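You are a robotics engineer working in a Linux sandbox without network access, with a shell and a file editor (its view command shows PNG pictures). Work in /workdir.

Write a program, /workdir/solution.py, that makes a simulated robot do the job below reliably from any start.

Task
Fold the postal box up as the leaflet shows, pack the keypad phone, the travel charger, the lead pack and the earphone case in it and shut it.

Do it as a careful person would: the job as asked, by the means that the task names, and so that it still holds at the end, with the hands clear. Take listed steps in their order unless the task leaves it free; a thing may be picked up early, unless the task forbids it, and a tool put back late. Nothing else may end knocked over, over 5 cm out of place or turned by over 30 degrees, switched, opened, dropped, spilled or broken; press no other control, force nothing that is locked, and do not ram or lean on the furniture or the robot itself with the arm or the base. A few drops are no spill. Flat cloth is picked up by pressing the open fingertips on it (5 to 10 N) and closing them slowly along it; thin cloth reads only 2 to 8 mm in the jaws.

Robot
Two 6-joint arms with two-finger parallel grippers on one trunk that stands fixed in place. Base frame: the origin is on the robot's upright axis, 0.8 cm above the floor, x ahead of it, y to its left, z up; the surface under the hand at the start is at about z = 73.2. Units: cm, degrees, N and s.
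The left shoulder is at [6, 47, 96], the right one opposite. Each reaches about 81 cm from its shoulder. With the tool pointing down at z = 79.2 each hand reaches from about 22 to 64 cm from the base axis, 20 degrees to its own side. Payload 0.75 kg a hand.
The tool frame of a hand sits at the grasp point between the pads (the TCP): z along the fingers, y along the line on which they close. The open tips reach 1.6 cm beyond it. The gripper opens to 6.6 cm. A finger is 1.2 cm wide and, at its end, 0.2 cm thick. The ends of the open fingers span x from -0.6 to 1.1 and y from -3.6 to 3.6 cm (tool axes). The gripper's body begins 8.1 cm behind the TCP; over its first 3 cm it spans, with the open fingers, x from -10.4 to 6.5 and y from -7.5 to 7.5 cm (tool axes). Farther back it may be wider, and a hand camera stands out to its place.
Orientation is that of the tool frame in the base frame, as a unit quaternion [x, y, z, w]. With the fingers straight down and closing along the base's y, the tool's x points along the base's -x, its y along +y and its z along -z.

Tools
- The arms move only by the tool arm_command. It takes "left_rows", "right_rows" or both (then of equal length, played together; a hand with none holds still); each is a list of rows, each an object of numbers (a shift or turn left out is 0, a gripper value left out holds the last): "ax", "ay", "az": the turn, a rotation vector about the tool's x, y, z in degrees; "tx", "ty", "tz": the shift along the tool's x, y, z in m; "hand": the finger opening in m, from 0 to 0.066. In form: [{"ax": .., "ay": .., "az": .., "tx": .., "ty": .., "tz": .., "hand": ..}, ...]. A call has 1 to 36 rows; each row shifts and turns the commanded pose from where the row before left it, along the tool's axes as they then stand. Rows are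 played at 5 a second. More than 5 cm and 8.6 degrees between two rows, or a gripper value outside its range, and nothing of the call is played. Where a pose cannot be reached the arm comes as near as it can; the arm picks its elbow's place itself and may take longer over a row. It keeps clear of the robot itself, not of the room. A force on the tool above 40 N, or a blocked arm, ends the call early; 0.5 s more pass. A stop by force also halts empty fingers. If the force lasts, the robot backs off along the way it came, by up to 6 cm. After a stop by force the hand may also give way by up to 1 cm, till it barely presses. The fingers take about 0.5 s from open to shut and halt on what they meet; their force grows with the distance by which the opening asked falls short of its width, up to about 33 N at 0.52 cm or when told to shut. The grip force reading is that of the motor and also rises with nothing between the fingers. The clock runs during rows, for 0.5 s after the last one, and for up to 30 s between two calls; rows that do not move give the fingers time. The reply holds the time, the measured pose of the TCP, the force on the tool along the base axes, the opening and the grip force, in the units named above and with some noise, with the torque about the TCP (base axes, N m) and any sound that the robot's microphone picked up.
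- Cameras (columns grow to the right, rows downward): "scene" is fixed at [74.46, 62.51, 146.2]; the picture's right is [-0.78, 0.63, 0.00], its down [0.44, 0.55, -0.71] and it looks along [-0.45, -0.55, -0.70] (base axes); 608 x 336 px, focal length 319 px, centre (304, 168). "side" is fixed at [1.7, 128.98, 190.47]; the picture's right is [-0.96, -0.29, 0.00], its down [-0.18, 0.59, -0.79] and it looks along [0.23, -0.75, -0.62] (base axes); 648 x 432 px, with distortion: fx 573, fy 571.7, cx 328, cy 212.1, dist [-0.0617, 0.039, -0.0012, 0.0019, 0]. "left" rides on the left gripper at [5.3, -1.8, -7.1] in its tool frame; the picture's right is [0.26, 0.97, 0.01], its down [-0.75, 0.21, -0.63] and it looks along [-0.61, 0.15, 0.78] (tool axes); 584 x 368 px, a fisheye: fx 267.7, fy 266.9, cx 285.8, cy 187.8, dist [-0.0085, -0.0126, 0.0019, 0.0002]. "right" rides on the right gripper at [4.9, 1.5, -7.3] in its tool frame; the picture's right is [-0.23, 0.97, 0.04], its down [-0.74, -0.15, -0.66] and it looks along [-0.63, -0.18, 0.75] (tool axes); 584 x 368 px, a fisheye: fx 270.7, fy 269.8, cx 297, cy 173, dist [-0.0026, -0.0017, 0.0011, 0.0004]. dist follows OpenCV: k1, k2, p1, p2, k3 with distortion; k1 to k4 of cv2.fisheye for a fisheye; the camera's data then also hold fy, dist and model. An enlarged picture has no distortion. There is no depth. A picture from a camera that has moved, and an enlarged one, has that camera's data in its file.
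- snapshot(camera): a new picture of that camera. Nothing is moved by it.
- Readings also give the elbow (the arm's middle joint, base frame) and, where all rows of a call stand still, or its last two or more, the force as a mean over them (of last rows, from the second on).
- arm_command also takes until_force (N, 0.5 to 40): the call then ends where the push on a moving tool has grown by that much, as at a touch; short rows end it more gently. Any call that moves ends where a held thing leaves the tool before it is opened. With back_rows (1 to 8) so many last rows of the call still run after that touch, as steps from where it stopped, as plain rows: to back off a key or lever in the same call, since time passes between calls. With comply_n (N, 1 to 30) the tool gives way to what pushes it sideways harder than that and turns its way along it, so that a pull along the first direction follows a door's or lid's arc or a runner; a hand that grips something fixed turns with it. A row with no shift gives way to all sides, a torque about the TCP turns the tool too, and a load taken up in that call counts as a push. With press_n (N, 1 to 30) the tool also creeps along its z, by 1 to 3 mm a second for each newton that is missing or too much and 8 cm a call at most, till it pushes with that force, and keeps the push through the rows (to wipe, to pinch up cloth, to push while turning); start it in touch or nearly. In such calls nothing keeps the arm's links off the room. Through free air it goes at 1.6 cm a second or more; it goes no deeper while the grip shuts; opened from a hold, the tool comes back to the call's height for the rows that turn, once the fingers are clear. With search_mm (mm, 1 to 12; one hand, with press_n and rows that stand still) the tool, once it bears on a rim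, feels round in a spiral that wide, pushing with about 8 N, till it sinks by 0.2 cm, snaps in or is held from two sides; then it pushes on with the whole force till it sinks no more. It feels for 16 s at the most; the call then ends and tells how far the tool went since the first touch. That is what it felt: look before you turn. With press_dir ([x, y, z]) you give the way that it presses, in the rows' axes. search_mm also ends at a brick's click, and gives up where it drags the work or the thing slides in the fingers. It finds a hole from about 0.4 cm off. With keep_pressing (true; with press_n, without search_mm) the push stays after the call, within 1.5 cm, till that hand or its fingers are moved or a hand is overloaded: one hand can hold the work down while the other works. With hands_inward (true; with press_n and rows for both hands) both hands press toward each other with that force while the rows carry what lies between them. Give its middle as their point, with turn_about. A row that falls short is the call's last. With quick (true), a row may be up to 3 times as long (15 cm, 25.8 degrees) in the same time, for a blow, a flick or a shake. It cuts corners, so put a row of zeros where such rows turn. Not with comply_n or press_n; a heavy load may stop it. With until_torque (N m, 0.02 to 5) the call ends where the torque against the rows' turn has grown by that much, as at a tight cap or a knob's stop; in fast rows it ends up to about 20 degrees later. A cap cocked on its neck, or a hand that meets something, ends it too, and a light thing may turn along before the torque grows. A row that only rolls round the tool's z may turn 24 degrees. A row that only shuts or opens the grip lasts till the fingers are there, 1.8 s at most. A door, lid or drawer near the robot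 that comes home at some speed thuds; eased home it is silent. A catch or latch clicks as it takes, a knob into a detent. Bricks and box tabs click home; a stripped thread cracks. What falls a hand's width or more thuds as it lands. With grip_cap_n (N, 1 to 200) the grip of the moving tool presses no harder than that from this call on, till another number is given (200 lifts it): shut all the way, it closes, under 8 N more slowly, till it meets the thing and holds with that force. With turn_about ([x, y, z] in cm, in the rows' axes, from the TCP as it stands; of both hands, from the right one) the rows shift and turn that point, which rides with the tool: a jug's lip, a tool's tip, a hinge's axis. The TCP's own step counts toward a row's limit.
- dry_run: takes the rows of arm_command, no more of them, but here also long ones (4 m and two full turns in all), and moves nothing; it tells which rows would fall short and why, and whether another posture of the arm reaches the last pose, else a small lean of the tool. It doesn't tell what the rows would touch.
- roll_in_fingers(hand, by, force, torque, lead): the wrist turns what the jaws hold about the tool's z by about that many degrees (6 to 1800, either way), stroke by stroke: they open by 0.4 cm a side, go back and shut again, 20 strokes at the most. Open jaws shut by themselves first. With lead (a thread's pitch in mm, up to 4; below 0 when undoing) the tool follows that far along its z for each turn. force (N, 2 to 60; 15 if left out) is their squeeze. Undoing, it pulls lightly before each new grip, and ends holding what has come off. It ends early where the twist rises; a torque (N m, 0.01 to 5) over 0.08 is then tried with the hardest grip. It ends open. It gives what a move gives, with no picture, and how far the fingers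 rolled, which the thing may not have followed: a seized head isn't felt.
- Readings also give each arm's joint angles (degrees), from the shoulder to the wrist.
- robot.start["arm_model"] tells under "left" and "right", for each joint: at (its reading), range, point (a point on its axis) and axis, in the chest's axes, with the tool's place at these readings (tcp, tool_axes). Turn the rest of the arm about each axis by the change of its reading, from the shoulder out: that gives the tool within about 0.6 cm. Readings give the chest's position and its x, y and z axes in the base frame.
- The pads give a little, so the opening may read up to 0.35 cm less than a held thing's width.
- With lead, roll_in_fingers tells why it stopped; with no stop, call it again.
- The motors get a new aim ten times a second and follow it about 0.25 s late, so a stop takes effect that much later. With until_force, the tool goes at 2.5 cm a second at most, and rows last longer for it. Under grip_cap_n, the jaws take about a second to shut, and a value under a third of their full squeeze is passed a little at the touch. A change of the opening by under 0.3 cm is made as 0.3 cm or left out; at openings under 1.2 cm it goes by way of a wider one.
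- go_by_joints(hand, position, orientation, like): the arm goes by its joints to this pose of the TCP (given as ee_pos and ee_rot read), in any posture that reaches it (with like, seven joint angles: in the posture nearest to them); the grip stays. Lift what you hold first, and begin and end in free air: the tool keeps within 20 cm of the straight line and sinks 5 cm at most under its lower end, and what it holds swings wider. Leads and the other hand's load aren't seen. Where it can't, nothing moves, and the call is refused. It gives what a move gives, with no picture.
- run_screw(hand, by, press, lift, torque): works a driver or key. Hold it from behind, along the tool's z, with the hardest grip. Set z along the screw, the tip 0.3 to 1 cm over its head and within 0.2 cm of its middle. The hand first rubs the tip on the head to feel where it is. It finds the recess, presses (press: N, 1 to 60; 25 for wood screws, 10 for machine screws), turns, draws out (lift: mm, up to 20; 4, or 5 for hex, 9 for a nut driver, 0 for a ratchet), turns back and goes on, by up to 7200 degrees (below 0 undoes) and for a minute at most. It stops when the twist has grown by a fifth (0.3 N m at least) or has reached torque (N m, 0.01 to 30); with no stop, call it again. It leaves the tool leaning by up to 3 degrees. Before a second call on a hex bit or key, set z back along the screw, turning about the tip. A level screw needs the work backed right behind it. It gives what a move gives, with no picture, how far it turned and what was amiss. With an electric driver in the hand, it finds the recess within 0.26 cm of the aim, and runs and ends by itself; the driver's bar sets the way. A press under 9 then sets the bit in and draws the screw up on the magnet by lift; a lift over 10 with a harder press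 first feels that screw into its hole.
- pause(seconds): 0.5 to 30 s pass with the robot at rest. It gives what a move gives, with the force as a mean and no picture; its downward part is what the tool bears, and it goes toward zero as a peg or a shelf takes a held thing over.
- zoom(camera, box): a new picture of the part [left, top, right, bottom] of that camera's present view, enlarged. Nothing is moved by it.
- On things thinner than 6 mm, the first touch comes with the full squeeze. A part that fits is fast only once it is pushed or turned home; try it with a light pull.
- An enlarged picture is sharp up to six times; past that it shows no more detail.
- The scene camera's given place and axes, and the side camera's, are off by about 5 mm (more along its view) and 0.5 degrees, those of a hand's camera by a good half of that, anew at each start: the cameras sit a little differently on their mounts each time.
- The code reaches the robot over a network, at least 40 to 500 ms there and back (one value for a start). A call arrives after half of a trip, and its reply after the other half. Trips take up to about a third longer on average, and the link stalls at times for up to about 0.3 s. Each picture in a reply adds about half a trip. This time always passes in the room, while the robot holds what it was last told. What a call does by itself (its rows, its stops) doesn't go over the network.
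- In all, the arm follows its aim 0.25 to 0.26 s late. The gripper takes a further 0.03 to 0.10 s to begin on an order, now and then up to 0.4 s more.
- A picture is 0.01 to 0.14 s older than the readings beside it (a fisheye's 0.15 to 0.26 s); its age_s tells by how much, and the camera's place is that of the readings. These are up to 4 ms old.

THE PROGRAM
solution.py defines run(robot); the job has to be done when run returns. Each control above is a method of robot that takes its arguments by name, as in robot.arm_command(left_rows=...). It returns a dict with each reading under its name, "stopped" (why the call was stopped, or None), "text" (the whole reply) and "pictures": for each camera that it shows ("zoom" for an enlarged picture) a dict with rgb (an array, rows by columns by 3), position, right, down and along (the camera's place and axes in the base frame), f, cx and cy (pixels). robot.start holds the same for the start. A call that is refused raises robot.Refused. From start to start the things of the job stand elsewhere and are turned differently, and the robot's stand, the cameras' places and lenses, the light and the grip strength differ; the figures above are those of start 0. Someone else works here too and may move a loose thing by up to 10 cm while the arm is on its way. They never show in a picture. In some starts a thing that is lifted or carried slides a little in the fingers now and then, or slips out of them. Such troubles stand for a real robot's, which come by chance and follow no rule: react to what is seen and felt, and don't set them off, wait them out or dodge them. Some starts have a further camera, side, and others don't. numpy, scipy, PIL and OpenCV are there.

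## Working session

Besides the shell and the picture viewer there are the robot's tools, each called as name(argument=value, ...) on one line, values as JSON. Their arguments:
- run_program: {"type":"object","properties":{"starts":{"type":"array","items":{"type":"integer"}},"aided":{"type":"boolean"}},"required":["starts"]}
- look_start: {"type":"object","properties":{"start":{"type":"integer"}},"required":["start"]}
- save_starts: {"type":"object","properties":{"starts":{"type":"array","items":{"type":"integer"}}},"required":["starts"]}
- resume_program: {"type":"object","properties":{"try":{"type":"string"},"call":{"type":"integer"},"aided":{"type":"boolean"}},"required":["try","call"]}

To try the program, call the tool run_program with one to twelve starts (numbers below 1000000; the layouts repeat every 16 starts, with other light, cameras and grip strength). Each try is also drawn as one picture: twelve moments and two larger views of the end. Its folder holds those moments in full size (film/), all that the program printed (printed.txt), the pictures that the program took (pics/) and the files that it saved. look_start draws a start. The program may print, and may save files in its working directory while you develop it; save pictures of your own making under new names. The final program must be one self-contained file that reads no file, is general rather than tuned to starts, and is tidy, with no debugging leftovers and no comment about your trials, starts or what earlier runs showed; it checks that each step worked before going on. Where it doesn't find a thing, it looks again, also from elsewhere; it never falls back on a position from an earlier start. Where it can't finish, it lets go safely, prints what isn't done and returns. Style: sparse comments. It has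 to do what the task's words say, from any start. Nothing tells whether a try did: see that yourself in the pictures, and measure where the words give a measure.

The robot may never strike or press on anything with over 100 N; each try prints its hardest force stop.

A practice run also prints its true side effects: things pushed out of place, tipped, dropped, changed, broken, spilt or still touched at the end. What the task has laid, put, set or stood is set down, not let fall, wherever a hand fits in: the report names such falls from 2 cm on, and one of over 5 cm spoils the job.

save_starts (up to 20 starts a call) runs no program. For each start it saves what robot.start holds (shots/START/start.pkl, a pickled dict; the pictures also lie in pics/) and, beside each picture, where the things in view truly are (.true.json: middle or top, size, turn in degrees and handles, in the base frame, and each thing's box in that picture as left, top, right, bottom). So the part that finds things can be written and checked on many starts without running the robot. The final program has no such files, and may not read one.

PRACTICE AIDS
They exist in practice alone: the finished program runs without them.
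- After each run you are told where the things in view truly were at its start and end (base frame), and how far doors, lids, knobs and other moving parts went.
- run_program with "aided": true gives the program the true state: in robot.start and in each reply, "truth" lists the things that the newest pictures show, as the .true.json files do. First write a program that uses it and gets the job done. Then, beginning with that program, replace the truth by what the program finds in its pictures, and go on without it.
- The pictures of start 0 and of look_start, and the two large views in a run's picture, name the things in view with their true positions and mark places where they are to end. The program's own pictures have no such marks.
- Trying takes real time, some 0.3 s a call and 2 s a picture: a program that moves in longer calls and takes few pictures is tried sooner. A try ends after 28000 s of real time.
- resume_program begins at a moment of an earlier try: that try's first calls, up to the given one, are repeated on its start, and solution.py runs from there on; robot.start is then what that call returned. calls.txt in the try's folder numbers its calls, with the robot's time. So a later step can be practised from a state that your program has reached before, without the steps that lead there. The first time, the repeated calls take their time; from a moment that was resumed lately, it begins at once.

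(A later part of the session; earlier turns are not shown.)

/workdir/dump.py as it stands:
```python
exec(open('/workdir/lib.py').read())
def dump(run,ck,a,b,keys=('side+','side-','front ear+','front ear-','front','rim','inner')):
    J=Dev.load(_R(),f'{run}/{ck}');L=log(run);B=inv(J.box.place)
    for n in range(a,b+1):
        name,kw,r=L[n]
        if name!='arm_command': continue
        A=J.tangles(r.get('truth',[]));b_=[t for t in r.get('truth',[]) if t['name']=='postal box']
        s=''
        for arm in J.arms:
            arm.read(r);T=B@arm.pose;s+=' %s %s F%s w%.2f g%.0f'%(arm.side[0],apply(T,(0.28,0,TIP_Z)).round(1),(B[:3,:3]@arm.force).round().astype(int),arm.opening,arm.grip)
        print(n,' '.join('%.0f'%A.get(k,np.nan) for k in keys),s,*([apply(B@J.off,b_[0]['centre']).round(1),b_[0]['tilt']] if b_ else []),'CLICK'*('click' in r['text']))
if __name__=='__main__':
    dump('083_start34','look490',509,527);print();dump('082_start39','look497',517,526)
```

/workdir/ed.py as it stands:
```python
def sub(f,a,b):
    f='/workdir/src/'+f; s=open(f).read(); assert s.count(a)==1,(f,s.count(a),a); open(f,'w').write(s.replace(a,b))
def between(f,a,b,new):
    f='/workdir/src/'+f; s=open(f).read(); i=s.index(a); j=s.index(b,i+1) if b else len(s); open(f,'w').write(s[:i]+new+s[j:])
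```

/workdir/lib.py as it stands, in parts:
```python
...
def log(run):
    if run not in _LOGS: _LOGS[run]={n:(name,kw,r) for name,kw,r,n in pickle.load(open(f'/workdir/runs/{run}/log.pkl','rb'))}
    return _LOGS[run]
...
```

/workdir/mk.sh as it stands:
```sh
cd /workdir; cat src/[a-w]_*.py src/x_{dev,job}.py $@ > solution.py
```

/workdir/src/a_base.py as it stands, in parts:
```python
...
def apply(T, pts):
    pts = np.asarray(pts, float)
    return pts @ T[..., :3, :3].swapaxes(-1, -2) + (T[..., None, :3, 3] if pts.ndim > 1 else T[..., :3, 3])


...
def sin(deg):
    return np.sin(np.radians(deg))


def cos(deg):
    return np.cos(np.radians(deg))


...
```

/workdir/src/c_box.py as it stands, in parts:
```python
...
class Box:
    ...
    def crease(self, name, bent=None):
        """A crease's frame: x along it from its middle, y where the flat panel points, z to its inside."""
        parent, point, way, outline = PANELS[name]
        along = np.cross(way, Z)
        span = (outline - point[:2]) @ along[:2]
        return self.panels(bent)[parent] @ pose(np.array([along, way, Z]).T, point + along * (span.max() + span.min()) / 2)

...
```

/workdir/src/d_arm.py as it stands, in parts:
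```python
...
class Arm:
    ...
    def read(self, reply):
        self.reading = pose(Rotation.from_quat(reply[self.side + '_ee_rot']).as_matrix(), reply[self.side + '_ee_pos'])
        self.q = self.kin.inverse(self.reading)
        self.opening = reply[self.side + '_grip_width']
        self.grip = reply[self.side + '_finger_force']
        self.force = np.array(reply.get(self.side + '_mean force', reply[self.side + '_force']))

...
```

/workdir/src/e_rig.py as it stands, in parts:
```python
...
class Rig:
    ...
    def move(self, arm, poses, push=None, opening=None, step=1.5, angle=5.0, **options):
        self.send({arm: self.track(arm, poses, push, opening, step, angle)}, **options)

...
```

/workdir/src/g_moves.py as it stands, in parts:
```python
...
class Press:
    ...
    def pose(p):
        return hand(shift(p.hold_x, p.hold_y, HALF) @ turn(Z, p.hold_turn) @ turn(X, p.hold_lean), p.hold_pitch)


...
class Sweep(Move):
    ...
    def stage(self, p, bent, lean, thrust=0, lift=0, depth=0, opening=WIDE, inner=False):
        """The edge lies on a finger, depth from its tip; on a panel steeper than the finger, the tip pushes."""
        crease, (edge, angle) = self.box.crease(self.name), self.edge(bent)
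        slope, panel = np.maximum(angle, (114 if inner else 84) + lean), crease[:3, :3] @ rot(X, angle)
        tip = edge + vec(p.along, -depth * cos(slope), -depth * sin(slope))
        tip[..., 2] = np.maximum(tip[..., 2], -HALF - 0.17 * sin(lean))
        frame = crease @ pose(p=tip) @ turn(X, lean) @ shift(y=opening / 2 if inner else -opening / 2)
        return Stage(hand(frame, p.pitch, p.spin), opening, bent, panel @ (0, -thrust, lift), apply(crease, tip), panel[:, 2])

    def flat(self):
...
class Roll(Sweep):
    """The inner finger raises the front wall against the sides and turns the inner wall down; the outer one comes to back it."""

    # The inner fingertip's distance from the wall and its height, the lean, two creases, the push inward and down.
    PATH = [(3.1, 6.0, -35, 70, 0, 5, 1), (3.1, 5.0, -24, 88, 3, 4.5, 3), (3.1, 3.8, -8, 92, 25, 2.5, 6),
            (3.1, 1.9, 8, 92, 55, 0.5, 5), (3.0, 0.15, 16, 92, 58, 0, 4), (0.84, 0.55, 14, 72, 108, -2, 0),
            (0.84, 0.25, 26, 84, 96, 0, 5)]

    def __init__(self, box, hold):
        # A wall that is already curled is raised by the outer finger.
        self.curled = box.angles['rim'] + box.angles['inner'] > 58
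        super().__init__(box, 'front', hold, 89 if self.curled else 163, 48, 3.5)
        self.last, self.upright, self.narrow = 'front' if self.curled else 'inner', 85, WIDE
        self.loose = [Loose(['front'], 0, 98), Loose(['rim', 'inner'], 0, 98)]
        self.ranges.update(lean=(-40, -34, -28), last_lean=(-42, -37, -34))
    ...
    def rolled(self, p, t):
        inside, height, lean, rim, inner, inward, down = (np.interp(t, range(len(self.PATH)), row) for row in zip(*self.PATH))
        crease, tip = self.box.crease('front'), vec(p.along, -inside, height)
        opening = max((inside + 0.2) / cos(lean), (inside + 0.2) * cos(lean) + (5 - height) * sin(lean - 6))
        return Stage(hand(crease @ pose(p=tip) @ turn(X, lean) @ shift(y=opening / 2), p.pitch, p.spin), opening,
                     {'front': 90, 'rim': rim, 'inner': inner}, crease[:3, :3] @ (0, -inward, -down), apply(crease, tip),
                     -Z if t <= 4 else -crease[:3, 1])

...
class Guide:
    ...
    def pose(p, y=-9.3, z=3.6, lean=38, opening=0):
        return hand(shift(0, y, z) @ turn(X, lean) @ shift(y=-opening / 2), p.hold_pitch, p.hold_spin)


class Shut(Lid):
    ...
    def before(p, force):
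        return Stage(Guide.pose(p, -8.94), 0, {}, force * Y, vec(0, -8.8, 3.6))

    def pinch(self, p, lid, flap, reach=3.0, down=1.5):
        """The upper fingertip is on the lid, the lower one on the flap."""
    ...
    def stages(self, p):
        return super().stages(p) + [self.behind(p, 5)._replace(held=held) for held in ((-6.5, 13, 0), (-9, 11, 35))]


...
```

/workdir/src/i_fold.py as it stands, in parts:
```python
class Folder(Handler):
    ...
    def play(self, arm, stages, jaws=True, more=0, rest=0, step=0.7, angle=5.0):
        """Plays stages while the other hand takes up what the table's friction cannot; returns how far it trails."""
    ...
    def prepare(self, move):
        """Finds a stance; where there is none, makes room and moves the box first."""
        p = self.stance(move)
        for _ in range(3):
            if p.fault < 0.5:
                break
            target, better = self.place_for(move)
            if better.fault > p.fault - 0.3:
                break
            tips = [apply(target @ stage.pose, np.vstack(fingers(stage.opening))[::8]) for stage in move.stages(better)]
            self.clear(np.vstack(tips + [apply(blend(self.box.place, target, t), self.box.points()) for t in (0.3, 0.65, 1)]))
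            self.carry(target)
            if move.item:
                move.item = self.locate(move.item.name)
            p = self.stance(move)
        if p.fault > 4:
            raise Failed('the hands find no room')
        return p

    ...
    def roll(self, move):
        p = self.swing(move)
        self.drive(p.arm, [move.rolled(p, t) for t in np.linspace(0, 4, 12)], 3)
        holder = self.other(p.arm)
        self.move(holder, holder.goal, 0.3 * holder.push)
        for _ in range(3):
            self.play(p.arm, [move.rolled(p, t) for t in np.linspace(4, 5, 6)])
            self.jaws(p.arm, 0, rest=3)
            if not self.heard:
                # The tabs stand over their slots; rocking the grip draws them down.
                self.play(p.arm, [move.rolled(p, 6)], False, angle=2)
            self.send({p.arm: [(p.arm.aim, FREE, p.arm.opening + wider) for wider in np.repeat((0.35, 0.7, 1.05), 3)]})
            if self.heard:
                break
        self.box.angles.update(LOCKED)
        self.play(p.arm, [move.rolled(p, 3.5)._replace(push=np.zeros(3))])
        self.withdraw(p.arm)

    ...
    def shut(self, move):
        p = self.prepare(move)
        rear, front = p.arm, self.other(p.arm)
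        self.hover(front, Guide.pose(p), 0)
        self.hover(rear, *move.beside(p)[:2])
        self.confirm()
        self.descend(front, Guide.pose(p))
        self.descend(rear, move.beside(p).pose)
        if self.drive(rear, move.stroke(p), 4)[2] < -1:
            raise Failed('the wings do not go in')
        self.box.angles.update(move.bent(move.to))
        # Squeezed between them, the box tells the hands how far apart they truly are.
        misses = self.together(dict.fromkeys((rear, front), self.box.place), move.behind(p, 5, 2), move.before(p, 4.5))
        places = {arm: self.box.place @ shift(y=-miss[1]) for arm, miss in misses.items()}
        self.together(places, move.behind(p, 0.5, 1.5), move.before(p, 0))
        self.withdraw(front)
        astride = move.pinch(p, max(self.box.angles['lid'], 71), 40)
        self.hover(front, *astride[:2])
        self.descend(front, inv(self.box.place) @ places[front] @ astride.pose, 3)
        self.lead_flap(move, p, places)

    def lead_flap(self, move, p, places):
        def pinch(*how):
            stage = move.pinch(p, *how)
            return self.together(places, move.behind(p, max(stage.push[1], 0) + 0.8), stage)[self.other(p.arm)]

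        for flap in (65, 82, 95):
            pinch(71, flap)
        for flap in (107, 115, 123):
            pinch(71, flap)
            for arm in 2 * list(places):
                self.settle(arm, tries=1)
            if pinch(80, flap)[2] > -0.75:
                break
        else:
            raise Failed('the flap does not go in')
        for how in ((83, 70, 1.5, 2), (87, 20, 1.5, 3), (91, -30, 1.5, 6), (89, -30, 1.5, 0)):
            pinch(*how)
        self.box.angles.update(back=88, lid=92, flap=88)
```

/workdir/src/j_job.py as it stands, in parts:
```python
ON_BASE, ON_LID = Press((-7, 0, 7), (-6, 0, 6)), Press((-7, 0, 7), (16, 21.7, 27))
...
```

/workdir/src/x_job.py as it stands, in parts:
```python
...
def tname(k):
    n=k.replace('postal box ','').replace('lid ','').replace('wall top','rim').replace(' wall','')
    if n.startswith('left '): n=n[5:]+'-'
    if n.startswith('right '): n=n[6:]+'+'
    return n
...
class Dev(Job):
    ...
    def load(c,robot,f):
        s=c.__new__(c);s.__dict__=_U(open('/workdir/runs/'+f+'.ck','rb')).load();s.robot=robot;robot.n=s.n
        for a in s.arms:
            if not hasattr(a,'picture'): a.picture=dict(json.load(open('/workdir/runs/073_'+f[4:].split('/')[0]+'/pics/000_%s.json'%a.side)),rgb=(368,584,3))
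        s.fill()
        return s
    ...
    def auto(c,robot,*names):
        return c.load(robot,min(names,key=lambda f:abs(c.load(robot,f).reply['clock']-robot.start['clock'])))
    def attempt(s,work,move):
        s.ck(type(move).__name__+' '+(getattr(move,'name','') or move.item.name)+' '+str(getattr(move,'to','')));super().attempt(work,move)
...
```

View /workdir/runs/084_start39/film.png

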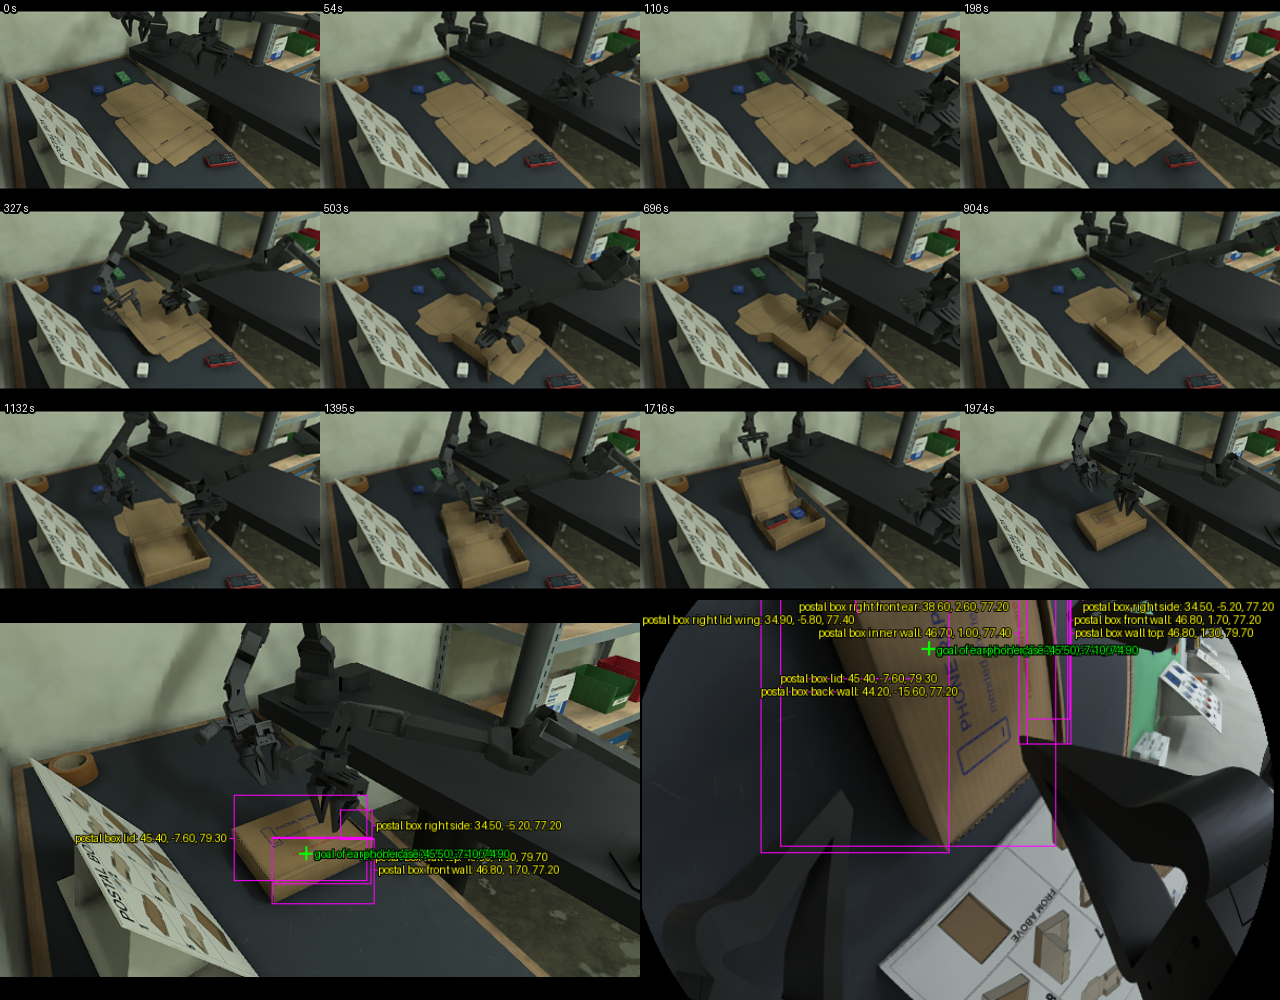

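```bash
cd /workdir && cat src/b_kin.py && cat > /tmp/d.py <<'EOF'
__name__='x'
exec(open('/workdir/dump.py').read())
dump('084_start39','944',972,987,('back','lid','flap'))
L=log('084_start39')
for n in (984,985,986): print(L[n][2]['left_joint angles'],L[n][1].get('left_rows'))
print(L[985][2]['text'][:900])
EOF
python3 /tmp/d.py | cut -c1-420
```

```text
class Kinematics:
    """Six joints with a spherical wrist, built from the robot's own model."""

    def __init__(self, start, side):
        m = start['arm_model'][side]
        used = [i for i, r in enumerate(m['range']) if r[1] > r[0]]
        chest = pose(np.array(start['chest axes'], float).T, start['chest position'])
        self.used = used
        self.limits = np.array(m['range'], float)[used]
        self.axis = np.array([unit(chest[:3, :3] @ m['axis'][i]) for i in used])
        self.point = apply(chest, np.array(m['point'])[used])
        self.tool = chest @ pose(Rotation.from_matrix(np.array(m['tool_axes']).T).as_matrix(), m['tcp'])
        self.tool, self.axis, self.point = self.chain(-np.array(m['at'])[used])
        self.shoulder = self.point[1]
        self.wrist = apply(inv(self.tool), self.point[4])

    def chain(self, q):
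        R, t = np.eye(3), np.zeros(np.shape(q)[:-1] + (3,))
        axes, points = [], []
        for i, (a, p) in enumerate(zip(self.axis, self.point)):
            points.append(R @ p + t)
            R = R @ rot(a, q[..., i])
            axes.append(R @ a)
            t = points[-1] - R @ p
        return pose(R, t) @ self.tool, np.stack(axes, -2), np.stack(points, -2)

    def forward(self, q):
        return self.chain(q)[0]

    def jacobian(self, q):
        T, axes, points = self.chain(q)
        return np.concatenate([np.cross(axes, T[..., None, :3, 3] - points), axes], -1)

    def inverse(self, T):
        """Joint angles for poses; beyond reach the elbow's angle turns negative."""
        d = apply(T, self.wrist) - self.shoulder
        upper, fore = self.point[2] - self.point[1], self.point[4] - self.point[2]
        a, b, c = norm(upper), norm(fore), norm(d)
        rise = np.arcsin(d[..., 2] / c)
        over = np.maximum(c - a - b, 0) / a
        up = rise + np.arccos(np.clip((a * a + c * c - b * b) / (2 * a * c), -1, 1)) - over
        down = rise - np.arccos(np.clip((b * b + c * c - a * a) / (2 * b * c), -1, 1)) + over
        q = np.zeros(np.shape(c) + (6,))
        q[..., 0] = np.degrees(np.arctan2(d[..., 1], d[..., 0])) * np.sign(self.axis[0, 2])
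        q[..., 1] = np.degrees(np.arctan2(upper[2], upper[0]) - up)
        q[..., 2] = np.degrees(np.arctan2(fore[2], fore[0]) - down) - q[..., 1]
        frame = self.tool[:3, :3].T @ np.array([np.cross(self.axis[4], self.axis[3]), self.axis[4], self.axis[3]]).T
        W = frame.T @ (inv(self.forward(q)) @ T)[..., :3, :3] @ frame
        sign = np.sign(self.axis[5] @ self.axis[3])
        q[..., 3:] = np.degrees(vec(np.arctan2(W[..., 1, 2], W[..., 0, 2]), np.arccos(np.clip(W[..., 2, 2], -1, 1)),
                                    sign * np.arctan2(W[..., 2, 1], -W[..., 2, 0])))
        return q
972 90 66 67  l [-0.1 -6.5 10.4] F[ 16 -17   0] w5.92 g0 r [-0.2  6.2  5.3] F[8 6 3] w6.58 g0 [ 0.1 -0.4  0. ] 0 
973 90 70 67  l [-0.  -6.7  9.1] F[-15  15  -2] w5.45 g0 r [-0.3  6.1  5.4] F[6 3 2] w6.58 g0 [ 0.1 -0.4  0. ] 0 
974 90 72 76  l [ 0.  -6.5  8.8] F[-13  12  -3] w4.84 g0 r [-0.4  6.1  5.4] F[ 5  5 -1] w6.58 g0 [ 0.1 -0.4  0. ] 0 
975 89 72 90  l [ 0.1 -6.   8.7] F[-13  10  -3] w4.38 g1 r [-0.3  6.   5.5] F[5 6 1] w6.61 g1 [ 0.2 -0.4  0. ] 0 
976 88 72 113  l [ 0.2 -5.5  8.8] F[-12   7  -3] w3.77 g1 r [-0.2  5.9  5.6] F[4 7 2] w6.61 g1 [ 0.3 -0.5  0. ] 0 
977 88 72 114  l [ 0.3 -5.4  8.9] F[-12   8  -3] w3.74 g1 r [-0.3  5.8  5.5] F[ 0  5 -2] w6.61 g0 [ 0.3 -0.6  0. ] 0 
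978 88 72 110  l [ 0.3 -5.6  8.8] F[ 2 -4 -2] w3.74 g1 r [-0.3  5.8  5.5] F[-1  3 -1] w6.61 g1 [ 0.3 -0.6  0. ] 0 
979 88 72 110  l [ 0.3 -5.6  8.7] F[ 2 -5 -2] w3.74 g1 r [-0.3  5.8  5.5] F[-3  2 -2] w6.61 g0 [ 0.3 -0.6  0. ] 0 
980 87 72 112  l [ 0.2 -5.4  9.2] F[ 12 -11   3] w3.77 g1 r [-0.2  5.8  5.5] F[-3  3 -2] w6.61 g1 [ 0.2 -0.7  0. ] 0 
981 86 82 118  l [-0.  -5.5  6.6] F[-2 -1  5] w3.74 g1 r [-0.2  5.8  5.5] F[-3  2 -4] w6.61 g0 [ 0.2 -0.8  0. ] 0 
982 88 84 93  l [-0.2 -6.6  6.3] F[ 11 -10   3] w3.97 g1 r [-0.4  6.1  5.4] F[-4 -4 -2] w6.58 g0 [ 0.2 -0.7  0. ] 0 
983 88 90 89  l [-0.3 -7.2  5.6] F[ 13 -13   3] w4.67 g1 r [-0.4  6.1  5.4] F[-4 -4 -2] w6.58 g0 [ 0.2 -0.7  0. ] 0 
984 88 95 85  l [-0.  -6.9  5. ] F[ 11 -14   2] w4.38 g0 r [-0.4  6.1  5.4] F[-4 -4 -3] w6.58 g0 [ 0.2 -0.7  0. ] 0 
985 88 95 85  l [-0.6 -6.6  8.1] F[ 0 -1 -4] w4.38 g0 r [-0.4  6.1  5.4] F[-5 -3 -3] w6.58 g0 [ 0.2 -0.7  0. ] 0 
986 88 95 85  l [ 2.5 -6.2  9.6] F[-8  8 -4] w4.38 g0 r [-0.4  6.1  5.4] F[-4 -4 -3] w6.58 g0 [ 0.2 -0.7  0. ] 0 
987 88 95 85  l [ 2.6 -6.2  9.6] F[-10  11  -4] w4.38 g0 r [-0.5  6.4  5.3] F[-3 -3 -2] w6.58 g0 [ 0.2 -0.7  0. ] 0 
[57.0, 70.1, 0.0, 20.7, -21.8, 82.3, 46.8] [{'tx': 0.00288839840316129, 'ty': -0.002536000300883652, 'tz': 0.002585876133621241, 'ax': -3.518448532589389, 'ay': 0.5386834742156333, 'az': 0.9309790955063502, 'hand': 0.04489}, {'tx': 0.0032758040445793313, 'ty': -0.0031468398211085356, 'tz': 0.0025600159865015117, 'ax': -3.4078491192893328, 'ay': 0.6582087989718048, 'az': 1.608791366891626, 'hand': 0.04489}, {'tx': -0.
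[57.4, 70.9, 0.0, 13.9, -23.7, 86.3, 45.5] [{'tx': -0.012923199494117767, 'ty': 0.0026007375762950604, 'tz': -0.021048203212566678, 'ax': 0.3507459207548449, 'ay': -1.8889041874537555, 'az': -0.6475913829082514}, {'tx': -0.01363803915367683, 'ty': 0.0023230470019227666, 'tz': -0.020625399881036087, 'ax': 0.3507459207548451, 'ay': -1.8889041874537602, 'az': -0.6475913829082532, 'hand': 0.04489}, {'tx': -0.015120687812
[60.0, 68.4, 0.0, 15.7, -23.9, 91.9, 45.8] [{'tx': 0.015132370583809802, 'ty': -0.0010609136314435829, 'tz': 0.010838646330093554, 'ax': -1.8760145680628109, 'ay': 1.9476612032200014, 'az': 0.6295369151946526}, {'tx': -6.151730056146221e-05, 'ty': -1.5366608195179764e-05, 'tz': -0.011469967940254264, 'ax': 0.04045807244234791, 'ay': -0.009270227573669592, 'az': 0.46401669531123935}, {'tx': 0.005236277703300089, 'ty':
clock: 1947.9
left_ee_pos: [46.75, -1.87, 84.9]
left_ee_rot: [0.098, 0.971, 0.068, 0.209]
left_force: [-0.3, 1.1, -3.6]
left_moment: [-0.19, 0.02, 0.03]
left_grip_width: 4.38
left_finger_force: 0.0
left_joint angles: [57.4, 70.9, 0.0, 13.9, -23.7, 86.3, 45.5]
left_elbow: [22.29, 21.48, 100.21]
left hand out of reach, approached as far as the arm can: row 3 (row 3: joint 2 at its end (1 is at the shoulder); short by 2.9 cm and 3.0 degrees)
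right_ee_pos: [46.16, -15.14, 82.15]
right_ee_rot: [0.141, 0.925, 0.353, 0.019]
right_force: [5.6, 2.7, -2.7]
right_moment: [0.06, 0.11, 0.0]
right_grip_width: 6.58
right_finger_force: 0.1
right_joint angles: [26.8, 31.6, 0.0, 103.5, 65.2, 34.7, -8.4]
right_elbow: [24.62, -37.61, 118.41]
left joints allow a turn about the tool's z of: [220.0, -130.0]
right joints allow a turn about the tool's z of: [180.0, -160.0]
chest position: [0.01, -0.0, 96.0]
ches
```

```bash
cd /workdir && cat > /tmp/e1.py <<'EOF'
exec(open('/workdir/ed.py').read())
sub('g_moves.py','Guide.pose(p, -8.94)','Guide.pose(p, -8.85)')
sub('g_moves.py','((-6.5, 13, 0), (-9, 11, 35))','((-6.5, 13.5, 5), (-9, 11, 35))')
sub('i_fold.py',"71), 40)","71), 55)")
sub('i_fold.py',"for flap in (65, 82, 95):","for flap in (75, 92):")
sub('i_fold.py',"(107, 115, 123)","(106, 114, 122)")
sub('i_fold.py',"pinch(80, flap)[2] > -0.75","pinch(80, flap - 3)[2] > -0.9")
sub('i_fold.py',"((83, 70, 1.5, 2), (87, 20, 1.5, 3), (91, -30, 1.5, 6), (89, -30, 1.5, 0))","((83, 70, 1.8, 2), (84, 40, 2.5, 2), (88, 35, 3.5, 3), (91, 35, 3.5, 5), (89, 35, 3.5, 0))")
EOF
python3 /tmp/e1.py; python3 dump.py | cut -c1-200; grep -n "plan" runs/083_start34/dev.txt | tail -4
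```

```text
509 87 87 92 92 91 56 11  l [-0.6 -7.6  4.9] F[ 2 -1 10] w4.06 g2 r [-4.   4.1  0.2] F[-2 -3 22] w0.00 g18 [-0.1  0.2 -0. ] 0 
510 87 87 92 93 91 64 11  l [-0.5 -6.7  5.1] F[  4 -11   7] w3.79 g4 r [-4.   4.1  0.2] F[-2  0 24] w0.00 g18 [-0.1  0.2 -0. ] 0 
511 88 88 93 94 91 82 22  l [-0.6 -6.7  4.1] F[  6 -10  11] w3.45 g1 r [-4.1  4.1  0.2] F[ 2 -2 22] w0.00 g18 [-0.1  0.2 -0. ] 0 
512 89 88 89 89 88 82 64  l [-0.8 -7.   2. ] F[ 3 -4  6] w3.38 g1 r [-4.1  4.1  0.2] F[ 2 -3 27] w0.00 g18 [-0.1  0.3 -0. ] 0 
513 89 88 90 91 89 82 69  l [-0.9 -7.3  0.7] F[  9 -13   6] w3.83 g2 r [-4.1  4.1  0.2] F[ 1 -2 24] w0.00 g18 [-0.1  0.3 -0. ] 0 
514 89 88 90 91 89 82 69  l [-0.9 -7.3  0.7] F[ 6 -9  8] w3.81 g3 r [-4.2  3.9  0.4] F[-2 -2  2] w0.00 g18 [-0.1  0.3 -0. ] 0 
515 89 89 90 90 90 69 106  l [-1.8 -9.   0.9] F[-8 16 -6] w1.81 g6 r [-4.2  3.9  0.4] F[-1 -2  2] w0.00 g18 [-1.  -0.7  0.2] 2 
516 89 89 90 90 90 69 111  l [-2.  -9.   1.3] F[-6 13 -2] w1.24 g22 r [-4.2  4.   0.5] F[ 0 -1  4] w0.00 g18 [-1.1 -0.7  0.4] 3 
517 89 89 90 90 90 69 111  l [-1.8 -8.9  1.3] F[  8 -17  10] w1.96 g23 r [-4.4  4.1  0.5] F[-1  0  3] w0.00 g18 [-1.1 -0.   0.4] 2 
518 89 89 90 90 90 69 110  l [-1.8 -9.   1.4] F[ 5 -8  0] w3.03 g0 r [-4.4  4.1  0.5] F[-1  0  3] w0.00 g18 [-1.2  0.2  0.2] 1 
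519 89 89 90 90 90 70 110  l [-2.2 -9.6  0.6] F[-10  15   0] w1.65 g0 r [-4.4  4.1  0.5] F[-1  0  3] w0.00 g18 [-1.6 -0.9  0.1] 0 
520 89 89 90 90 90 69 111  l [-2.4 -9.3  1.3] F[-6 11 -1] w1.19 g21 r [-4.4  4.2  0.5] F[-1  0  3] w0.00 g18 [-1.7 -0.9  0.5] 3 
521 89 89 90 90 90 69 111  l [-2.2 -9.   1.4] F[  7 -15  10] w1.95 g23 r [-4.5  4.2  0.5] F[-1  0  4] w0.00 g18 [-1.7 -0.2  0.4] 3 
522 89 89 90 90 90 69 110  l [-1.8 -8.9  1. ] F[-3  4 -3] w2.98 g0 r [-4.5  4.2  0.5] F[-1  0  3] w0.00 g18 [-1.3  0.3 -0. ] 0 
523 89 89 90 90 90 70 110  l [-2.2 -9.6  0.7] F[-9 15 -5] w1.63 g1 r [-4.5  4.2  0.5] F[ 0 -1  2] w0.00 g18 [-1.7 -0.9  0.1] 1 
524 89 88 90 90 90 69 111  l [-2.5 -9.3  1.4] F[-2  5 -1] w1.15 g22 r [-4.5  4.2  0.5] F[-1  0  3] w0.00 g18 [-1.8 -0.9  0.5] 4 
525 89 88 90 90 90 69 111  l [-2.3 -9.   1.4] F[  7 -16  12] w1.93 g22 r [-4.6  4.3  0.5] F[-1  1  3] w0.00 g18 [-1.7 -0.2  0.4] 3 
526 89 88 90 90 90 69 110  l [-1.9 -8.9  1.3] F[-5  9 -3] w2.94 g0 r [-4.6  4.3  0.5] F[-1  0  3] w0.00 g18 [-1.4  0.3  0.2] 1 
527 89 89 89 89 88 60 95  l [-1.7 -7.7  1.5] F[-5  8 -5] w3.38 g4 r [-4.6  4.3  0.5] F[0 0 2] w0.00 g18 [-1.1 -0.   0.1] 1 

517 90 90 92 92 91 69 11  l [-0.3 -6.7  4.9] F[  8 -14   7] w3.77 g0 r [-3.5  5.5  0.2] F[-1  1 24] w0.00 g17 [-0.   0.3 -0. ] 0 
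518 90 90 92 92 91 96 11  l [-0.3 -6.7  3.9] F[  5 -10   8] w3.39 g1 r [-3.5  5.5  0.2] F[-4 -6 26] w0.00 g17 [-0.   0.3 -0. ] 0 
519 90 90 91 91 90 97 46  l [-0.1 -6.7  2. ] F[ 4 -5  7] w3.33 g1 r [-3.5  5.5  0.2] F[ 1 -3 24] w0.00 g17 [-0.   0.3 -0. ] 0 
520 90 90 91 90 90 97 48  l [-0.1 -6.9  0.8] F[ 12 -13  10] w4.06 g7 r [-3.5  5.5  0.2] F[ 1 -2 24] w0.00 g18 [-0.   0.3 -0. ] 0 
521 90 90 91 90 90 97 48  l [-0.1 -6.9  0.8] F[ 12 -12   9] w4.09 g8 r [-3.6  5.4  0.3] F[0 0 2] w0.00 g18 [-0.   0.3 -0. ] 0 
522 90 90 92 92 91 76 90  l [-1.5 -9.4  1.2] F[-8 10  0] w2.52 g16 r [-3.7  5.4  0.3] F[0 0 1] w0.00 g17 [-1.4 -1.5  0.2] 1 
523 90 90 90 90 90 70 110  l [-1.8 -9.8  1.3] F[-4  4  0] w1.39 g21 r [-3.8  5.4  0.3] F[0 0 2] w0.00 g17 [-1.6 -1.3  0.1] 1 
524 90 90 90 90 90 80 101  l [-1.3 -9.3  1. ] F[ 10 -16  10] w2.15 g22 r [-3.8  5.5  0.3] F[0 0 2] w0.00 g17 [-1.5 -0.5 -0. ] 1 CLICK
525 90 90 90 90 90 80 99  l [-1.1 -8.8  1.5] F[ 3 -4  0] w3.19 g0 r [-3.9  5.5  0.3] F[-1  0  2] w0.00 g17 [-1.2 -0.1 -0. ] 0 
526 90 90 90 90 90 80 99  l [-0.9 -7.5  1.2] F[-13  15  -5] w3.60 g0 r [-3.9  5.5  0.3] F[0 0 1] w0.00 g17 [-1.2  0.1 -0. ] 0 
131: plan along=0.5 pitch=-5.2 lean=-33.9 last_lean=-36.5 spin=0.0 hx=-4.3 hy=4.0 hturn=70.7 hlean=-10.6 hpitch=31.9 fault=0.2 score=0.4 left
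159: plan along=0.4 pitch=-0.3 lean=-33.9 last_lean=-39.2 spin=0.0 hx=2.3 hy=5.2 hturn=119.2 hlean=16.6 hpitch=21.3 fault=0.3 score=0.6 left
182: plan along=-1.4 pitch=-16.3 lean=-32.7 last_lean=-35.5 spin=0.0 hx=-0.7 hy=5.1 hturn=75.6 hlean=-7.7 hpitch=22.6 fault=0.1 score=0.3 left
203: plan along=-1.0 pitch=-15.0 lean=-36.8 last_lean=-36.8 spin=0.0 hx=0.4 hy=3.6 hturn=73.5 hlean=-12.2 hpitch=39.2 fault=0.1 score=0.3 left
```

```bash
cd /workdir && cat > /tmp/e1.py <<'EOF'
exec(open('/workdir/ed.py').read())
sub('g_moves.py','''(0.84, 0.55, 14, 72, 108, -2, 0),
            (0.84, 0.25, 26, 84, 96, 0, 5)]''','''(0.84, 0.55, 14, 72, 108, -1.5, 1),
            (0.84, 0.25, 26, 84, 96, 0, 0)]''')
sub('g_moves.py',"-Z if t <= 4 else -crease[:3, 1])","-Z)")
sub('g_moves.py','''apply(crease, tip),
                     -Z)''','''apply(crease, tip), -Z)''')
sub('i_fold.py','''        for _ in range(3):
            self.play(p.arm, [move.rolled(p, t) for t in np.linspace(4, 5, 6)])''','''        for force in (12, 17, 22):
            self.play(p.arm, [move.rolled(p, t) for t in np.linspace(4, 5, 6)])''')
sub('i_fold.py',"[move.rolled(p, 6)], False, angle=2)","[move.rolled(p, 6)], False, force, angle=2)")
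EOF
python3 /tmp/e1.py; cat > /tmp/r.py <<'EOF'
def main(robot):
    s=Dev.auto(robot,'083_start34/470');s.attempt(s.roll,Roll(s.box,ON_BASE))
EOF
bash mk.sh /tmp/r.py
```

```text
(no output)
```

resume_program(try="083_start34", call=470, aided=true)

```text
start 34: the program ran to its end; ended at 860 s after 64 calls; force stops 0; side effects: none; picture: runs/085_start34/film.png
truly, at the start (base frame, cm): postal box middle [38.7, -1.3, 74.0], turned 140.0 degrees; keypad phone middle [38.5, 40.2, 74.7], turned -29.0 degrees; postal box inside top [38.6, -1.5, 74.1], turned 140.0 degrees; travel charger middle [25.7, 26.3, 74.9], turned -51.0 degrees; lead pack middle [52.4, -27.7, 74.8], turned -64.0 degrees; earphone case middle [60.1, -41.7, 74.9], turned 87.0 degrees; postal box right front ear middle [35.5, 16.0, 74.0], turned to -0.0 degrees (shut 90.0, open 0.0); postal box left back ear middle [42.0, -18.5, 74.0], turned to 0.0 degrees (shut 90.0, open 0.0); postal box right side middle [28.3, 7.4, 74.0], turned to 0.0 degrees (shut 90.0, open 0.0); postal box left lid wing middle [34.2, -26.3, 74.0], turned to 0.0 degrees (shut 90.0, open 0.0); postal box back wall middle [31.5, -9.8, 74.0], turned to -0.0 degrees (shut 90.0, open 0.0); postal box lid middle [24.7, -18.0, 74.0], turned to -0.0 degrees (shut 90.0, open 0.0); postal box front wall middle [45.9, 7.2, 74.0], turned to -0.0 degrees (shut 90.0, open 0.0); postal box wall top middle [47.7, 9.3, 74.0], turned to -0.0 degrees (shut 90.0, open 0.0); postal box left side middle [49.1, -10.1, 74.0], turned to 0.0 degrees (shut 90.0, open 0.0); postal box inner wall middle [49.4, 11.4, 74.0], turned to -0.0 degrees (shut 90.0, open 0.0)
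truly, at the end (base frame, cm): postal box middle [40.7, 0.8, 74.0], turned -175.0 degrees; keypad phone middle [38.5, 40.2, 74.7], turned -29.0 degrees; postal box inside top [40.7, 0.7, 74.1], turned -175.0 degrees; travel charger middle [25.7, 26.3, 74.9], turned -51.0 degrees; lead pack middle [49.0, -42.3, 74.8], turned -63.0 degrees; earphone case middle [60.1, -41.7, 74.9], turned 87.0 degrees; postal box inner wall middle [39.8, 10.0, 79.1], turned to 65.4 degrees (shut 90.0, open 0.0); postal box left back ear middle [49.9, -6.6, 76.5], turned to 91.5 degrees (shut 90.0, open 0.0); postal box back wall middle [41.7, -10.2, 74.0], turned to -0.2 degrees (shut 90.0, open 0.0); postal box wall top middle [39.6, 12.4, 78.2], turned to 48.2 degrees (shut 90.0, open 0.0); postal box front wall middle [39.7, 11.0, 75.9], turned to 52.2 degrees (shut 90.0, open 0.0); postal box left front ear middle [48.2, 10.1, 76.5], turned to 86.4 degrees (shut 90.0, open 0.0); postal box right front ear middle [31.7, 8.5, 76.5], turned to 86.5 degrees (shut 90.0, open 0.0); postal box right back ear middle [33.1, -8.4, 76.5], turned to 86.6 degrees (shut 90.0, open 0.0); postal box left side middle [51.8, 1.9, 76.5], turned to 88.8 degrees (shut 90.0, open 0.0); postal box lid middle [42.7, -20.8, 74.0], turned to 0.1 degrees (shut 90.0, open 0.0)
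truly, parts that move: postal box right front ear turns from 90 (shut) to 0 (open) degrees: -0 at the start, -78.9 to 166.8 on the way, 86.5 at the end; postal box left back ear turns from 90 (shut) to 0 (open) degrees: 0 at the start, -78.4 to 172 on the way, 91.5 at the end; postal box right side turns from 90 (shut) to 0 (open) degrees: 0 at the start, 0 to 161.4 on the way, 88.8 at the end; postal box left lid wing turns from 90 (shut) to 0 (open) degrees: 0 at the start, 0 to 0 on the way, 0 at the end; postal box back wall turns from 90 (shut) to 0 (open) degrees: -0 at the start, -0.7 to 2.4 on the way, -0.2 at the end; postal box lid turns from 90 (shut) to 0 (open) degrees: -0 at the start, -0.1 to 0.1 on the way, 0.1 at the end; postal box front wall turns from 90 (shut) to 0 (open) degrees: -0 at the start, -0 to 90.7 on the way, 52.2 at the end; postal box wall top turns from 90 (shut) to 0 (open) degrees: -0 at the start, -0 to 87.6 on the way, 48.2 at the end
```

```bash
cd /workdir && cat > /tmp/d.py <<'EOF'
__name__='x'
exec(open('/workdir/dump.py').read())
dump(sys.argv[1],sys.argv[2],int(sys.argv[3]),int(sys.argv[4]),*[sys.argv[5].split(',')]*1 if len(sys.argv)>5 else [])
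EOF
python3 /tmp/d.py 085_start34 470 511 527 | sed 's/ r \[.*g1[78]//'; ls runs/085_start34/film | tail -14 | tr '\n' ' '
```

```text
511 89 89 91 91 89 88 57  l [-0.7 -6.8  1.9] F[  6 -10   6] w3.38 g2 [-0.3  0.4 -0. ] 0 
512 89 89 90 91 89 85 65  l [-0.8 -7.1  0.6] F[  8 -12   8] w3.84 g4 [-0.3  0.4 -0. ] 0 
513 89 89 90 91 89 85 65  l [-0.8 -7.1  0.7] F[  7 -12   8] w3.83 g4 [-0.3  0.4 -0. ] 0 
514 89 89 91 91 90 69 105  l [-1.7 -8.8  0.7] F[-8 15 -4] w1.88 g9 [-1.2 -0.5  0.2] 1 
515 89 89 90 90 90 69 111  l [-1.8 -8.8  0.9] F[-6 12 -2] w1.27 g21 [-1.3 -0.3  0.3] 2 
516 89 89 90 90 90 69 111  l [-1.6 -8.7  0.6] F[  7 -15  15] w2.08 g24 r [-4.4  4.2  0.5] F[5 3 4] w0.00 g19 [-1.3  0.2 -0. ] 0 
517 89 89 90 90 89 68 101  l [-1.7 -8.8  1. ] F[-3  5 -1] w3.23 g4 [-1.2 -0.4 -0. ] 0 
518 89 89 90 90 90 70 110  l [-1.8 -8.9  0.4] F[-3  5  0] w1.53 g4 [-1.2 -0.4 -0. ] 0 
519 89 89 90 90 90 70 110  l [-1.7 -9.3  0.7] F[-8 15 -5] w1.50 g3 [-1.2 -0.8  0.2] 1 
520 89 89 90 90 90 70 110  l [-1.7 -9.3  0.9] F[-5 10 -2] w1.33 g19 [-1.2 -0.8  0.3] 2 
521 89 89 90 90 90 70 110  l [-1.3 -9.1  0.5] F[  4 -14  19] w2.04 g22 [-1.1 -0.2 -0. ] 0 
522 89 89 90 90 90 70 109  l [-1.6 -8.9  1.8] F[ 4 -7  0] w3.13 g0 [-1.  -0.2 -0. ] 0 
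523 89 89 90 90 90 69 111  l [-1.6 -9.2  0.8] F[-9 17 -5] w1.50 g4 [-1.1 -0.6  0.2] 1 
524 89 89 90 90 90 69 111  l [-1.6 -9.2  1.1] F[-5 11 -2] w1.26 g20 [-1.2 -0.7  0.4] 2 
525 89 89 90 90 91 69 111  l [-1.3 -8.9  0.5] F[  6 -19  25] w2.02 g23 [-1.1 -0.2 -0. ] 0 
526 89 89 90 90 89 68 103  l [-1.5 -9.1  1.2] F[-4  7 -3] w3.01 g4 [-1.  -0.6  0.1] 1 
527 89 89 89 89 87 61 92  l [-1.5 -7.8  1.4] F[-10  15  -5] w3.52 g3 [-1.1 -0.3  0.1] 1 
00_0s.png 01_26s.png 02_73s.png 03_99s.png 04_143s.png 05_200s.png 06_267s.png 07_377s.png 08_481s.png 09_594s.png 10_814s.png 11_860s.png 
```

```bash
cd /workdir && cat > /tmp/d2.py <<'EOF'
exec(open('/workdir/lib.py').read())
for f in sorted(glob.glob('/workdir/runs/0[78]*/log.pkl')):
    run=f.split('/')[-2]
    try: L=pickle.load(open(f,'rb'))
    except Exception: continue
    out=[];done=0
    for name,kw,r,n in L:
        if name!='arm_command' or done: continue
        A={tname(t['name']):t['now'] for t in r.get('truth',[]) if 'now' in t and t['name'].startswith('postal')}
        if not all(k in A for k in ('front','rim','inner')): continue
        a,b,c=A['front'],A['rim'],A['inner']
        if a+b+c<262: continue
        if not out and b>78 and 'click' not in r['text']: break
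        y=-(4.88*cos(a)+.7*cos(a+b)+4.7*cos(a+b+c));z=4.88*sin(a)+.7*sin(a+b)+4.52*sin(a+b+c)
        done='click' in r['text']
        side='left' if r['left_grip_width']>.5 else 'right'
        out.append('%.2f/%.2f/g%.0f%s'%(y,z,r[side+'_finger_force'],'!'*done))
    if out: print(run,' '.join(out[:14]))
EOF
python3 /tmp/d2.py
```

```text
073_start22 0.84/0.61/g9 0.66/0.61/g31 0.79/0.61/g0 0.66/0.60/g23 0.66/0.53/g33 0.77/0.46/g0!
073_start28 0.81/0.61/g10 0.65/0.60/g32 0.79/0.61/g0 0.80/0.61/g5 0.66/0.61/g32 0.79/0.61/g0 0.79/0.61/g0 0.79/0.61/g0 0.79/0.61/g0 0.79/0.61/g0 0.79/0.61/g0 0.79/0.61/g0 0.79/0.61/g0 0.79/0.61/g0
077_start22 0.79/0.61/g9 0.66/0.47/g1!
078_start28 0.79/0.61/g0 0.79/0.61/g0 0.79/0.61/g0 0.79/0.61/g0 0.79/0.61/g0 0.79/0.61/g0 0.80/0.61/g0 0.81/0.60/g0 0.81/0.60/g0 0.81/0.60/g0 0.82/0.60/g0 0.83/0.60/g0 0.83/0.60/g0
079_start28 0.79/0.61/g0 0.79/0.61/g0 0.79/0.61/g0 0.79/0.61/g0 0.79/0.61/g0 0.79/0.61/g0 0.80/0.61/g0 0.81/0.61/g0 0.81/0.61/g0 0.82/0.61/g0 0.83/0.61/g0 0.84/0.61/g2 0.84/0.61/g2 0.84/0.61/g2
082_start39 0.66/0.59/g21 0.66/0.48/g22!
083_start32 0.89/0.61/g8 0.66/0.61/g30 0.65/0.59/g32 0.66/0.56/g0 0.66/0.51/g3 0.66/0.51/g30 0.66/0.51/g32 0.77/0.50/g0 0.77/0.49/g1!
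083_start34 1.07/0.62/g6 0.66/0.61/g22 0.66/0.60/g23 0.69/0.61/g0 0.66/0.60/g0 0.66/0.60/g21 0.66/0.60/g23 0.68/0.61/g0 0.66/0.60/g1 0.66/0.60/g22 0.66/0.60/g22 0.69/0.61/g0
083_start36 0.77/0.61/g11 0.65/0.51/g33 0.66/0.48/g33!
083_start39 0.65/0.60/g22 0.66/0.48/g22!
085_start34 1.14/0.63/g9 0.66/0.61/g21 0.66/0.60/g24 0.66/0.59/g4 0.66/0.59/g3 0.65/0.59/g19 0.65/0.59/g22 0.78/0.61/g0 0.66/0.61/g4 0.66/0.60/g20 0.66/0.60/g23
```

```bash
cd /workdir && cat > /tmp/e1.py <<'EOF'
exec(open('/workdir/ed.py').read())
sub('g_moves.py','''(0.84, 0.55, 14, 72, 108, -1.5, 1),
            (0.84, 0.25, 26, 84, 96, 0, 0)]''','''(1.4, 0.4, 14, 75, 95, -1.5, 0),
            (0.84, 1.6, 12, 72, 108, -1, 0), (0.84, 1.0, 26, 84, 96, 0, 0)]''')
sub('i_fold.py','''        for force in (12, 17, 22):
            self.play(p.arm, [move.rolled(p, t) for t in np.linspace(4, 5, 6)])''','''        self.play(p.arm, [move.rolled(p, t) for t in np.linspace(4, 5, 5)])
        for force in (8, 14, 20):
            self.play(p.arm, [move.rolled(p, 6)])''')
sub('i_fold.py',"[move.rolled(p, 6)], False, force, angle=2)","[move.rolled(p, 7)], False, force, angle=2)")
EOF
python3 /tmp/e1.py; bash mk.sh /tmp/r.py
```

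```text
(no output)
```

resume_program(try="083_start34", call=470, aided=true)

```text
start 34: the program ran to its end; ended at 852 s after 61 calls; force stops 0; side effects: none; picture: runs/086_start34/film.png
truly, at the start (base frame, cm): postal box middle [38.7, -1.3, 74.0], turned 140.0 degrees; keypad phone middle [38.5, 40.2, 74.7], turned -29.0 degrees; postal box inside top [38.6, -1.5, 74.1], turned 140.0 degrees; travel charger middle [25.7, 26.3, 74.9], turned -51.0 degrees; lead pack middle [52.4, -27.7, 74.8], turned -64.0 degrees; earphone case middle [60.1, -41.7, 74.9], turned 87.0 degrees; postal box right front ear middle [35.5, 16.0, 74.0], turned to -0.0 degrees (shut 90.0, open 0.0); postal box left back ear middle [42.0, -18.5, 74.0], turned to 0.0 degrees (shut 90.0, open 0.0); postal box right side middle [28.3, 7.4, 74.0], turned to 0.0 degrees (shut 90.0, open 0.0); postal box left lid wing middle [34.2, -26.3, 74.0], turned to 0.0 degrees (shut 90.0, open 0.0); postal box back wall middle [31.5, -9.8, 74.0], turned to -0.0 degrees (shut 90.0, open 0.0); postal box lid middle [24.7, -18.0, 74.0], turned to -0.0 degrees (shut 90.0, open 0.0); postal box front wall middle [45.9, 7.2, 74.0], turned to -0.0 degrees (shut 90.0, open 0.0); postal box wall top middle [47.7, 9.3, 74.0], turned to -0.0 degrees (shut 90.0, open 0.0); postal box left side middle [49.1, -10.1, 74.0], turned to 0.0 degrees (shut 90.0, open 0.0); postal box inner wall middle [49.4, 11.4, 74.0], turned to -0.0 degrees (shut 90.0, open 0.0)
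truly, at the end (base frame, cm): postal box middle [41.0, 0.7, 74.0], turned -174.0 degrees; keypad phone middle [38.5, 40.2, 74.7], turned -29.0 degrees; postal box inside top [41.0, 0.5, 74.1], turned -174.0 degrees; travel charger middle [25.7, 26.3, 74.9], turned -51.0 degrees; lead pack middle [49.0, -42.3, 74.8], turned -63.0 degrees; earphone case middle [60.1, -41.7, 74.9], turned 87.0 degrees; postal box wall top middle [40.1, 9.0, 79.0], turned to 80.1 degrees (shut 90.0, open 0.0); postal box inner wall middle [40.2, 8.6, 76.6], turned to 99.0 degrees (shut 90.0, open 0.0); postal box left back ear middle [50.2, -6.6, 76.5], turned to 91.8 degrees (shut 90.0, open 0.0); postal box front wall middle [40.1, 9.4, 76.5], turned to 89.5 degrees (shut 90.0, open 0.0); postal box back wall middle [42.1, -10.4, 74.0], turned to -0.1 degrees (shut 90.0, open 0.0); postal box left front ear middle [48.3, 9.8, 76.5], turned to 89.6 degrees (shut 90.0, open 0.0); postal box right front ear middle [31.9, 8.2, 76.5], turned to 89.6 degrees (shut 90.0, open 0.0); postal box right back ear middle [33.5, -8.6, 76.5], turned to 86.9 degrees (shut 90.0, open 0.0); postal box left side middle [52.1, 1.8, 76.5], turned to 89.7 degrees (shut 90.0, open 0.0); postal box right side middle [29.9, -0.4, 76.5], turned to 89.5 degrees (shut 90.0, open 0.0)
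truly, parts that move: postal box right front ear turns from 90 (shut) to 0 (open) degrees: -0 at the start, -0 to 92.4 on the way, 89.6 at the end; postal box left back ear turns from 90 (shut) to 0 (open) degrees: 0 at the start, 0 to 92.8 on the way, 91.8 at the end; postal box right side turns from 90 (shut) to 0 (open) degrees: 0 at the start, 0 to 90 on the way, 89.5 at the end; postal box left lid wing turns from 90 (shut) to 0 (open) degrees: 0 at the start, 0 to 0 on the way, 0 at the end; postal box back wall turns from 90 (shut) to 0 (open) degrees: -0 at the start, -0.1 to 4.6 on the way, -0.1 at the end; postal box lid turns from 90 (shut) to 0 (open) degrees: -0 at the start, -0 to -0 on the way, -0 at the end; postal box front wall turns from 90 (shut) to 0 (open) degrees: -0 at the start, -0 to 90.6 on the way, 89.5 at the end; postal box wall top turns from 90 (shut) to 0 (open) degrees: -0 at the start, -0 to 92.2 on the way, 80.1 at the end
```

```bash
cd /workdir && python3 /tmp/d.py 086_start34 470 511 527 | sed 's/ r \[.*g1[789]//'; python3 /tmp/d2.py | tail -1
```

```text
511 90 89 90 90 88 92 53  l [-0.8 -6.9  2. ] F[ 3 -5  7] w3.30 g1 [-0.3  0.4 -0. ] 0 
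512 90 89 90 90 89 92 59  l [-0.9 -7.1  0.7] F[  8 -13   8] w3.84 g3 [-0.3  0.4 -0. ] 0 
513 90 89 90 91 89 92 59  l [-0.9 -7.2  0.7] F[  7 -11   7] w3.84 g3 [-0.4  0.4 -0. ] 0 
514 90 90 90 90 90 75 93  l [-1.9 -8.4  0.9] F[-7 15 -3] w2.37 g8 [-1.3 -0.4  0.2] 2 
515 90 90 90 90 90 70 107  l [-1.9 -8.7  1.6] F[-9 17 -7] w1.40 g4 [-1.3 -0.4  0.5] 4 
516 90 90 90 90 90 69 111  l [-2.  -8.6  1.8] F[-9 15 -5] w0.94 g23 [-1.4 -0.4  0.7] 5 
517 90 90 90 90 90 77 103  l [-1.8 -8.6  1.6] F[  7 -18  11] w1.89 g23 [-1.4  0.1  0.5] 4 
518 90 90 90 90 90 77 102  l [-1.7 -8.9  1.5] F[-2  3 -5] w2.94 g0 [-1.2 -0.2 -0. ] 0 
519 90 90 90 90 90 78 102  l [-2.  -8.9  1.7] F[ 1 -1  0] w1.36 g2 [-1.4 -0.5  0.1] 0 
520 90 90 90 90 90 78 102  l [-2.1 -9.   1.9] F[-10  16  -8] w1.35 g2 [-1.5 -0.6  0.1] 1 
521 90 90 90 90 90 78 103  l [-2.1 -8.9  2.3] F[-4  9 -2] w1.02 g22 [-1.4 -0.6  0.4] 3 
522 90 90 90 90 90 80 101  l [-1.5 -8.9  1.3] F[  7 -16  14] w1.96 g23 [-1.2 -0.2 -0. ] 0 CLICK
523 90 90 90 90 90 80 99  l [-1.6 -9.   1.7] F[ 0 -1 -4] w2.97 g0 [-1.3 -0.1 -0. ] 0 
524 90 90 90 90 90 80 99  l [-1.7 -7.7  1.6] F[-8 15 -5] w3.57 g0 [-1.3 -0.1 -0. ] 0 
525 90 90 90 90 90 80 99  l [-1.1 -6.4  8.2] F[ 0  0 -6] w3.57 g0 [-1.3 -0.1 -0. ] 0 
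526 90 90 90 90 90 80 99  l [-1.1 -6.4  8.2] F[-1 -1 -6] w3.57 g0 [-1.3 -0.1 -0. ] 0 
527 90 90 90 90 90 80 99  l [-1.1 -6.4  8.2] F[ 0  0 -6] w3.57 g0 [-1.3 -0.1 -0. ] 0 
086_start34 0.88/0.61/g4 0.66/0.60/g23 0.66/0.51/g23 0.76/0.52/g0 0.68/0.51/g2 0.70/0.51/g2 0.65/0.50/g22 0.66/0.48/g23!
```

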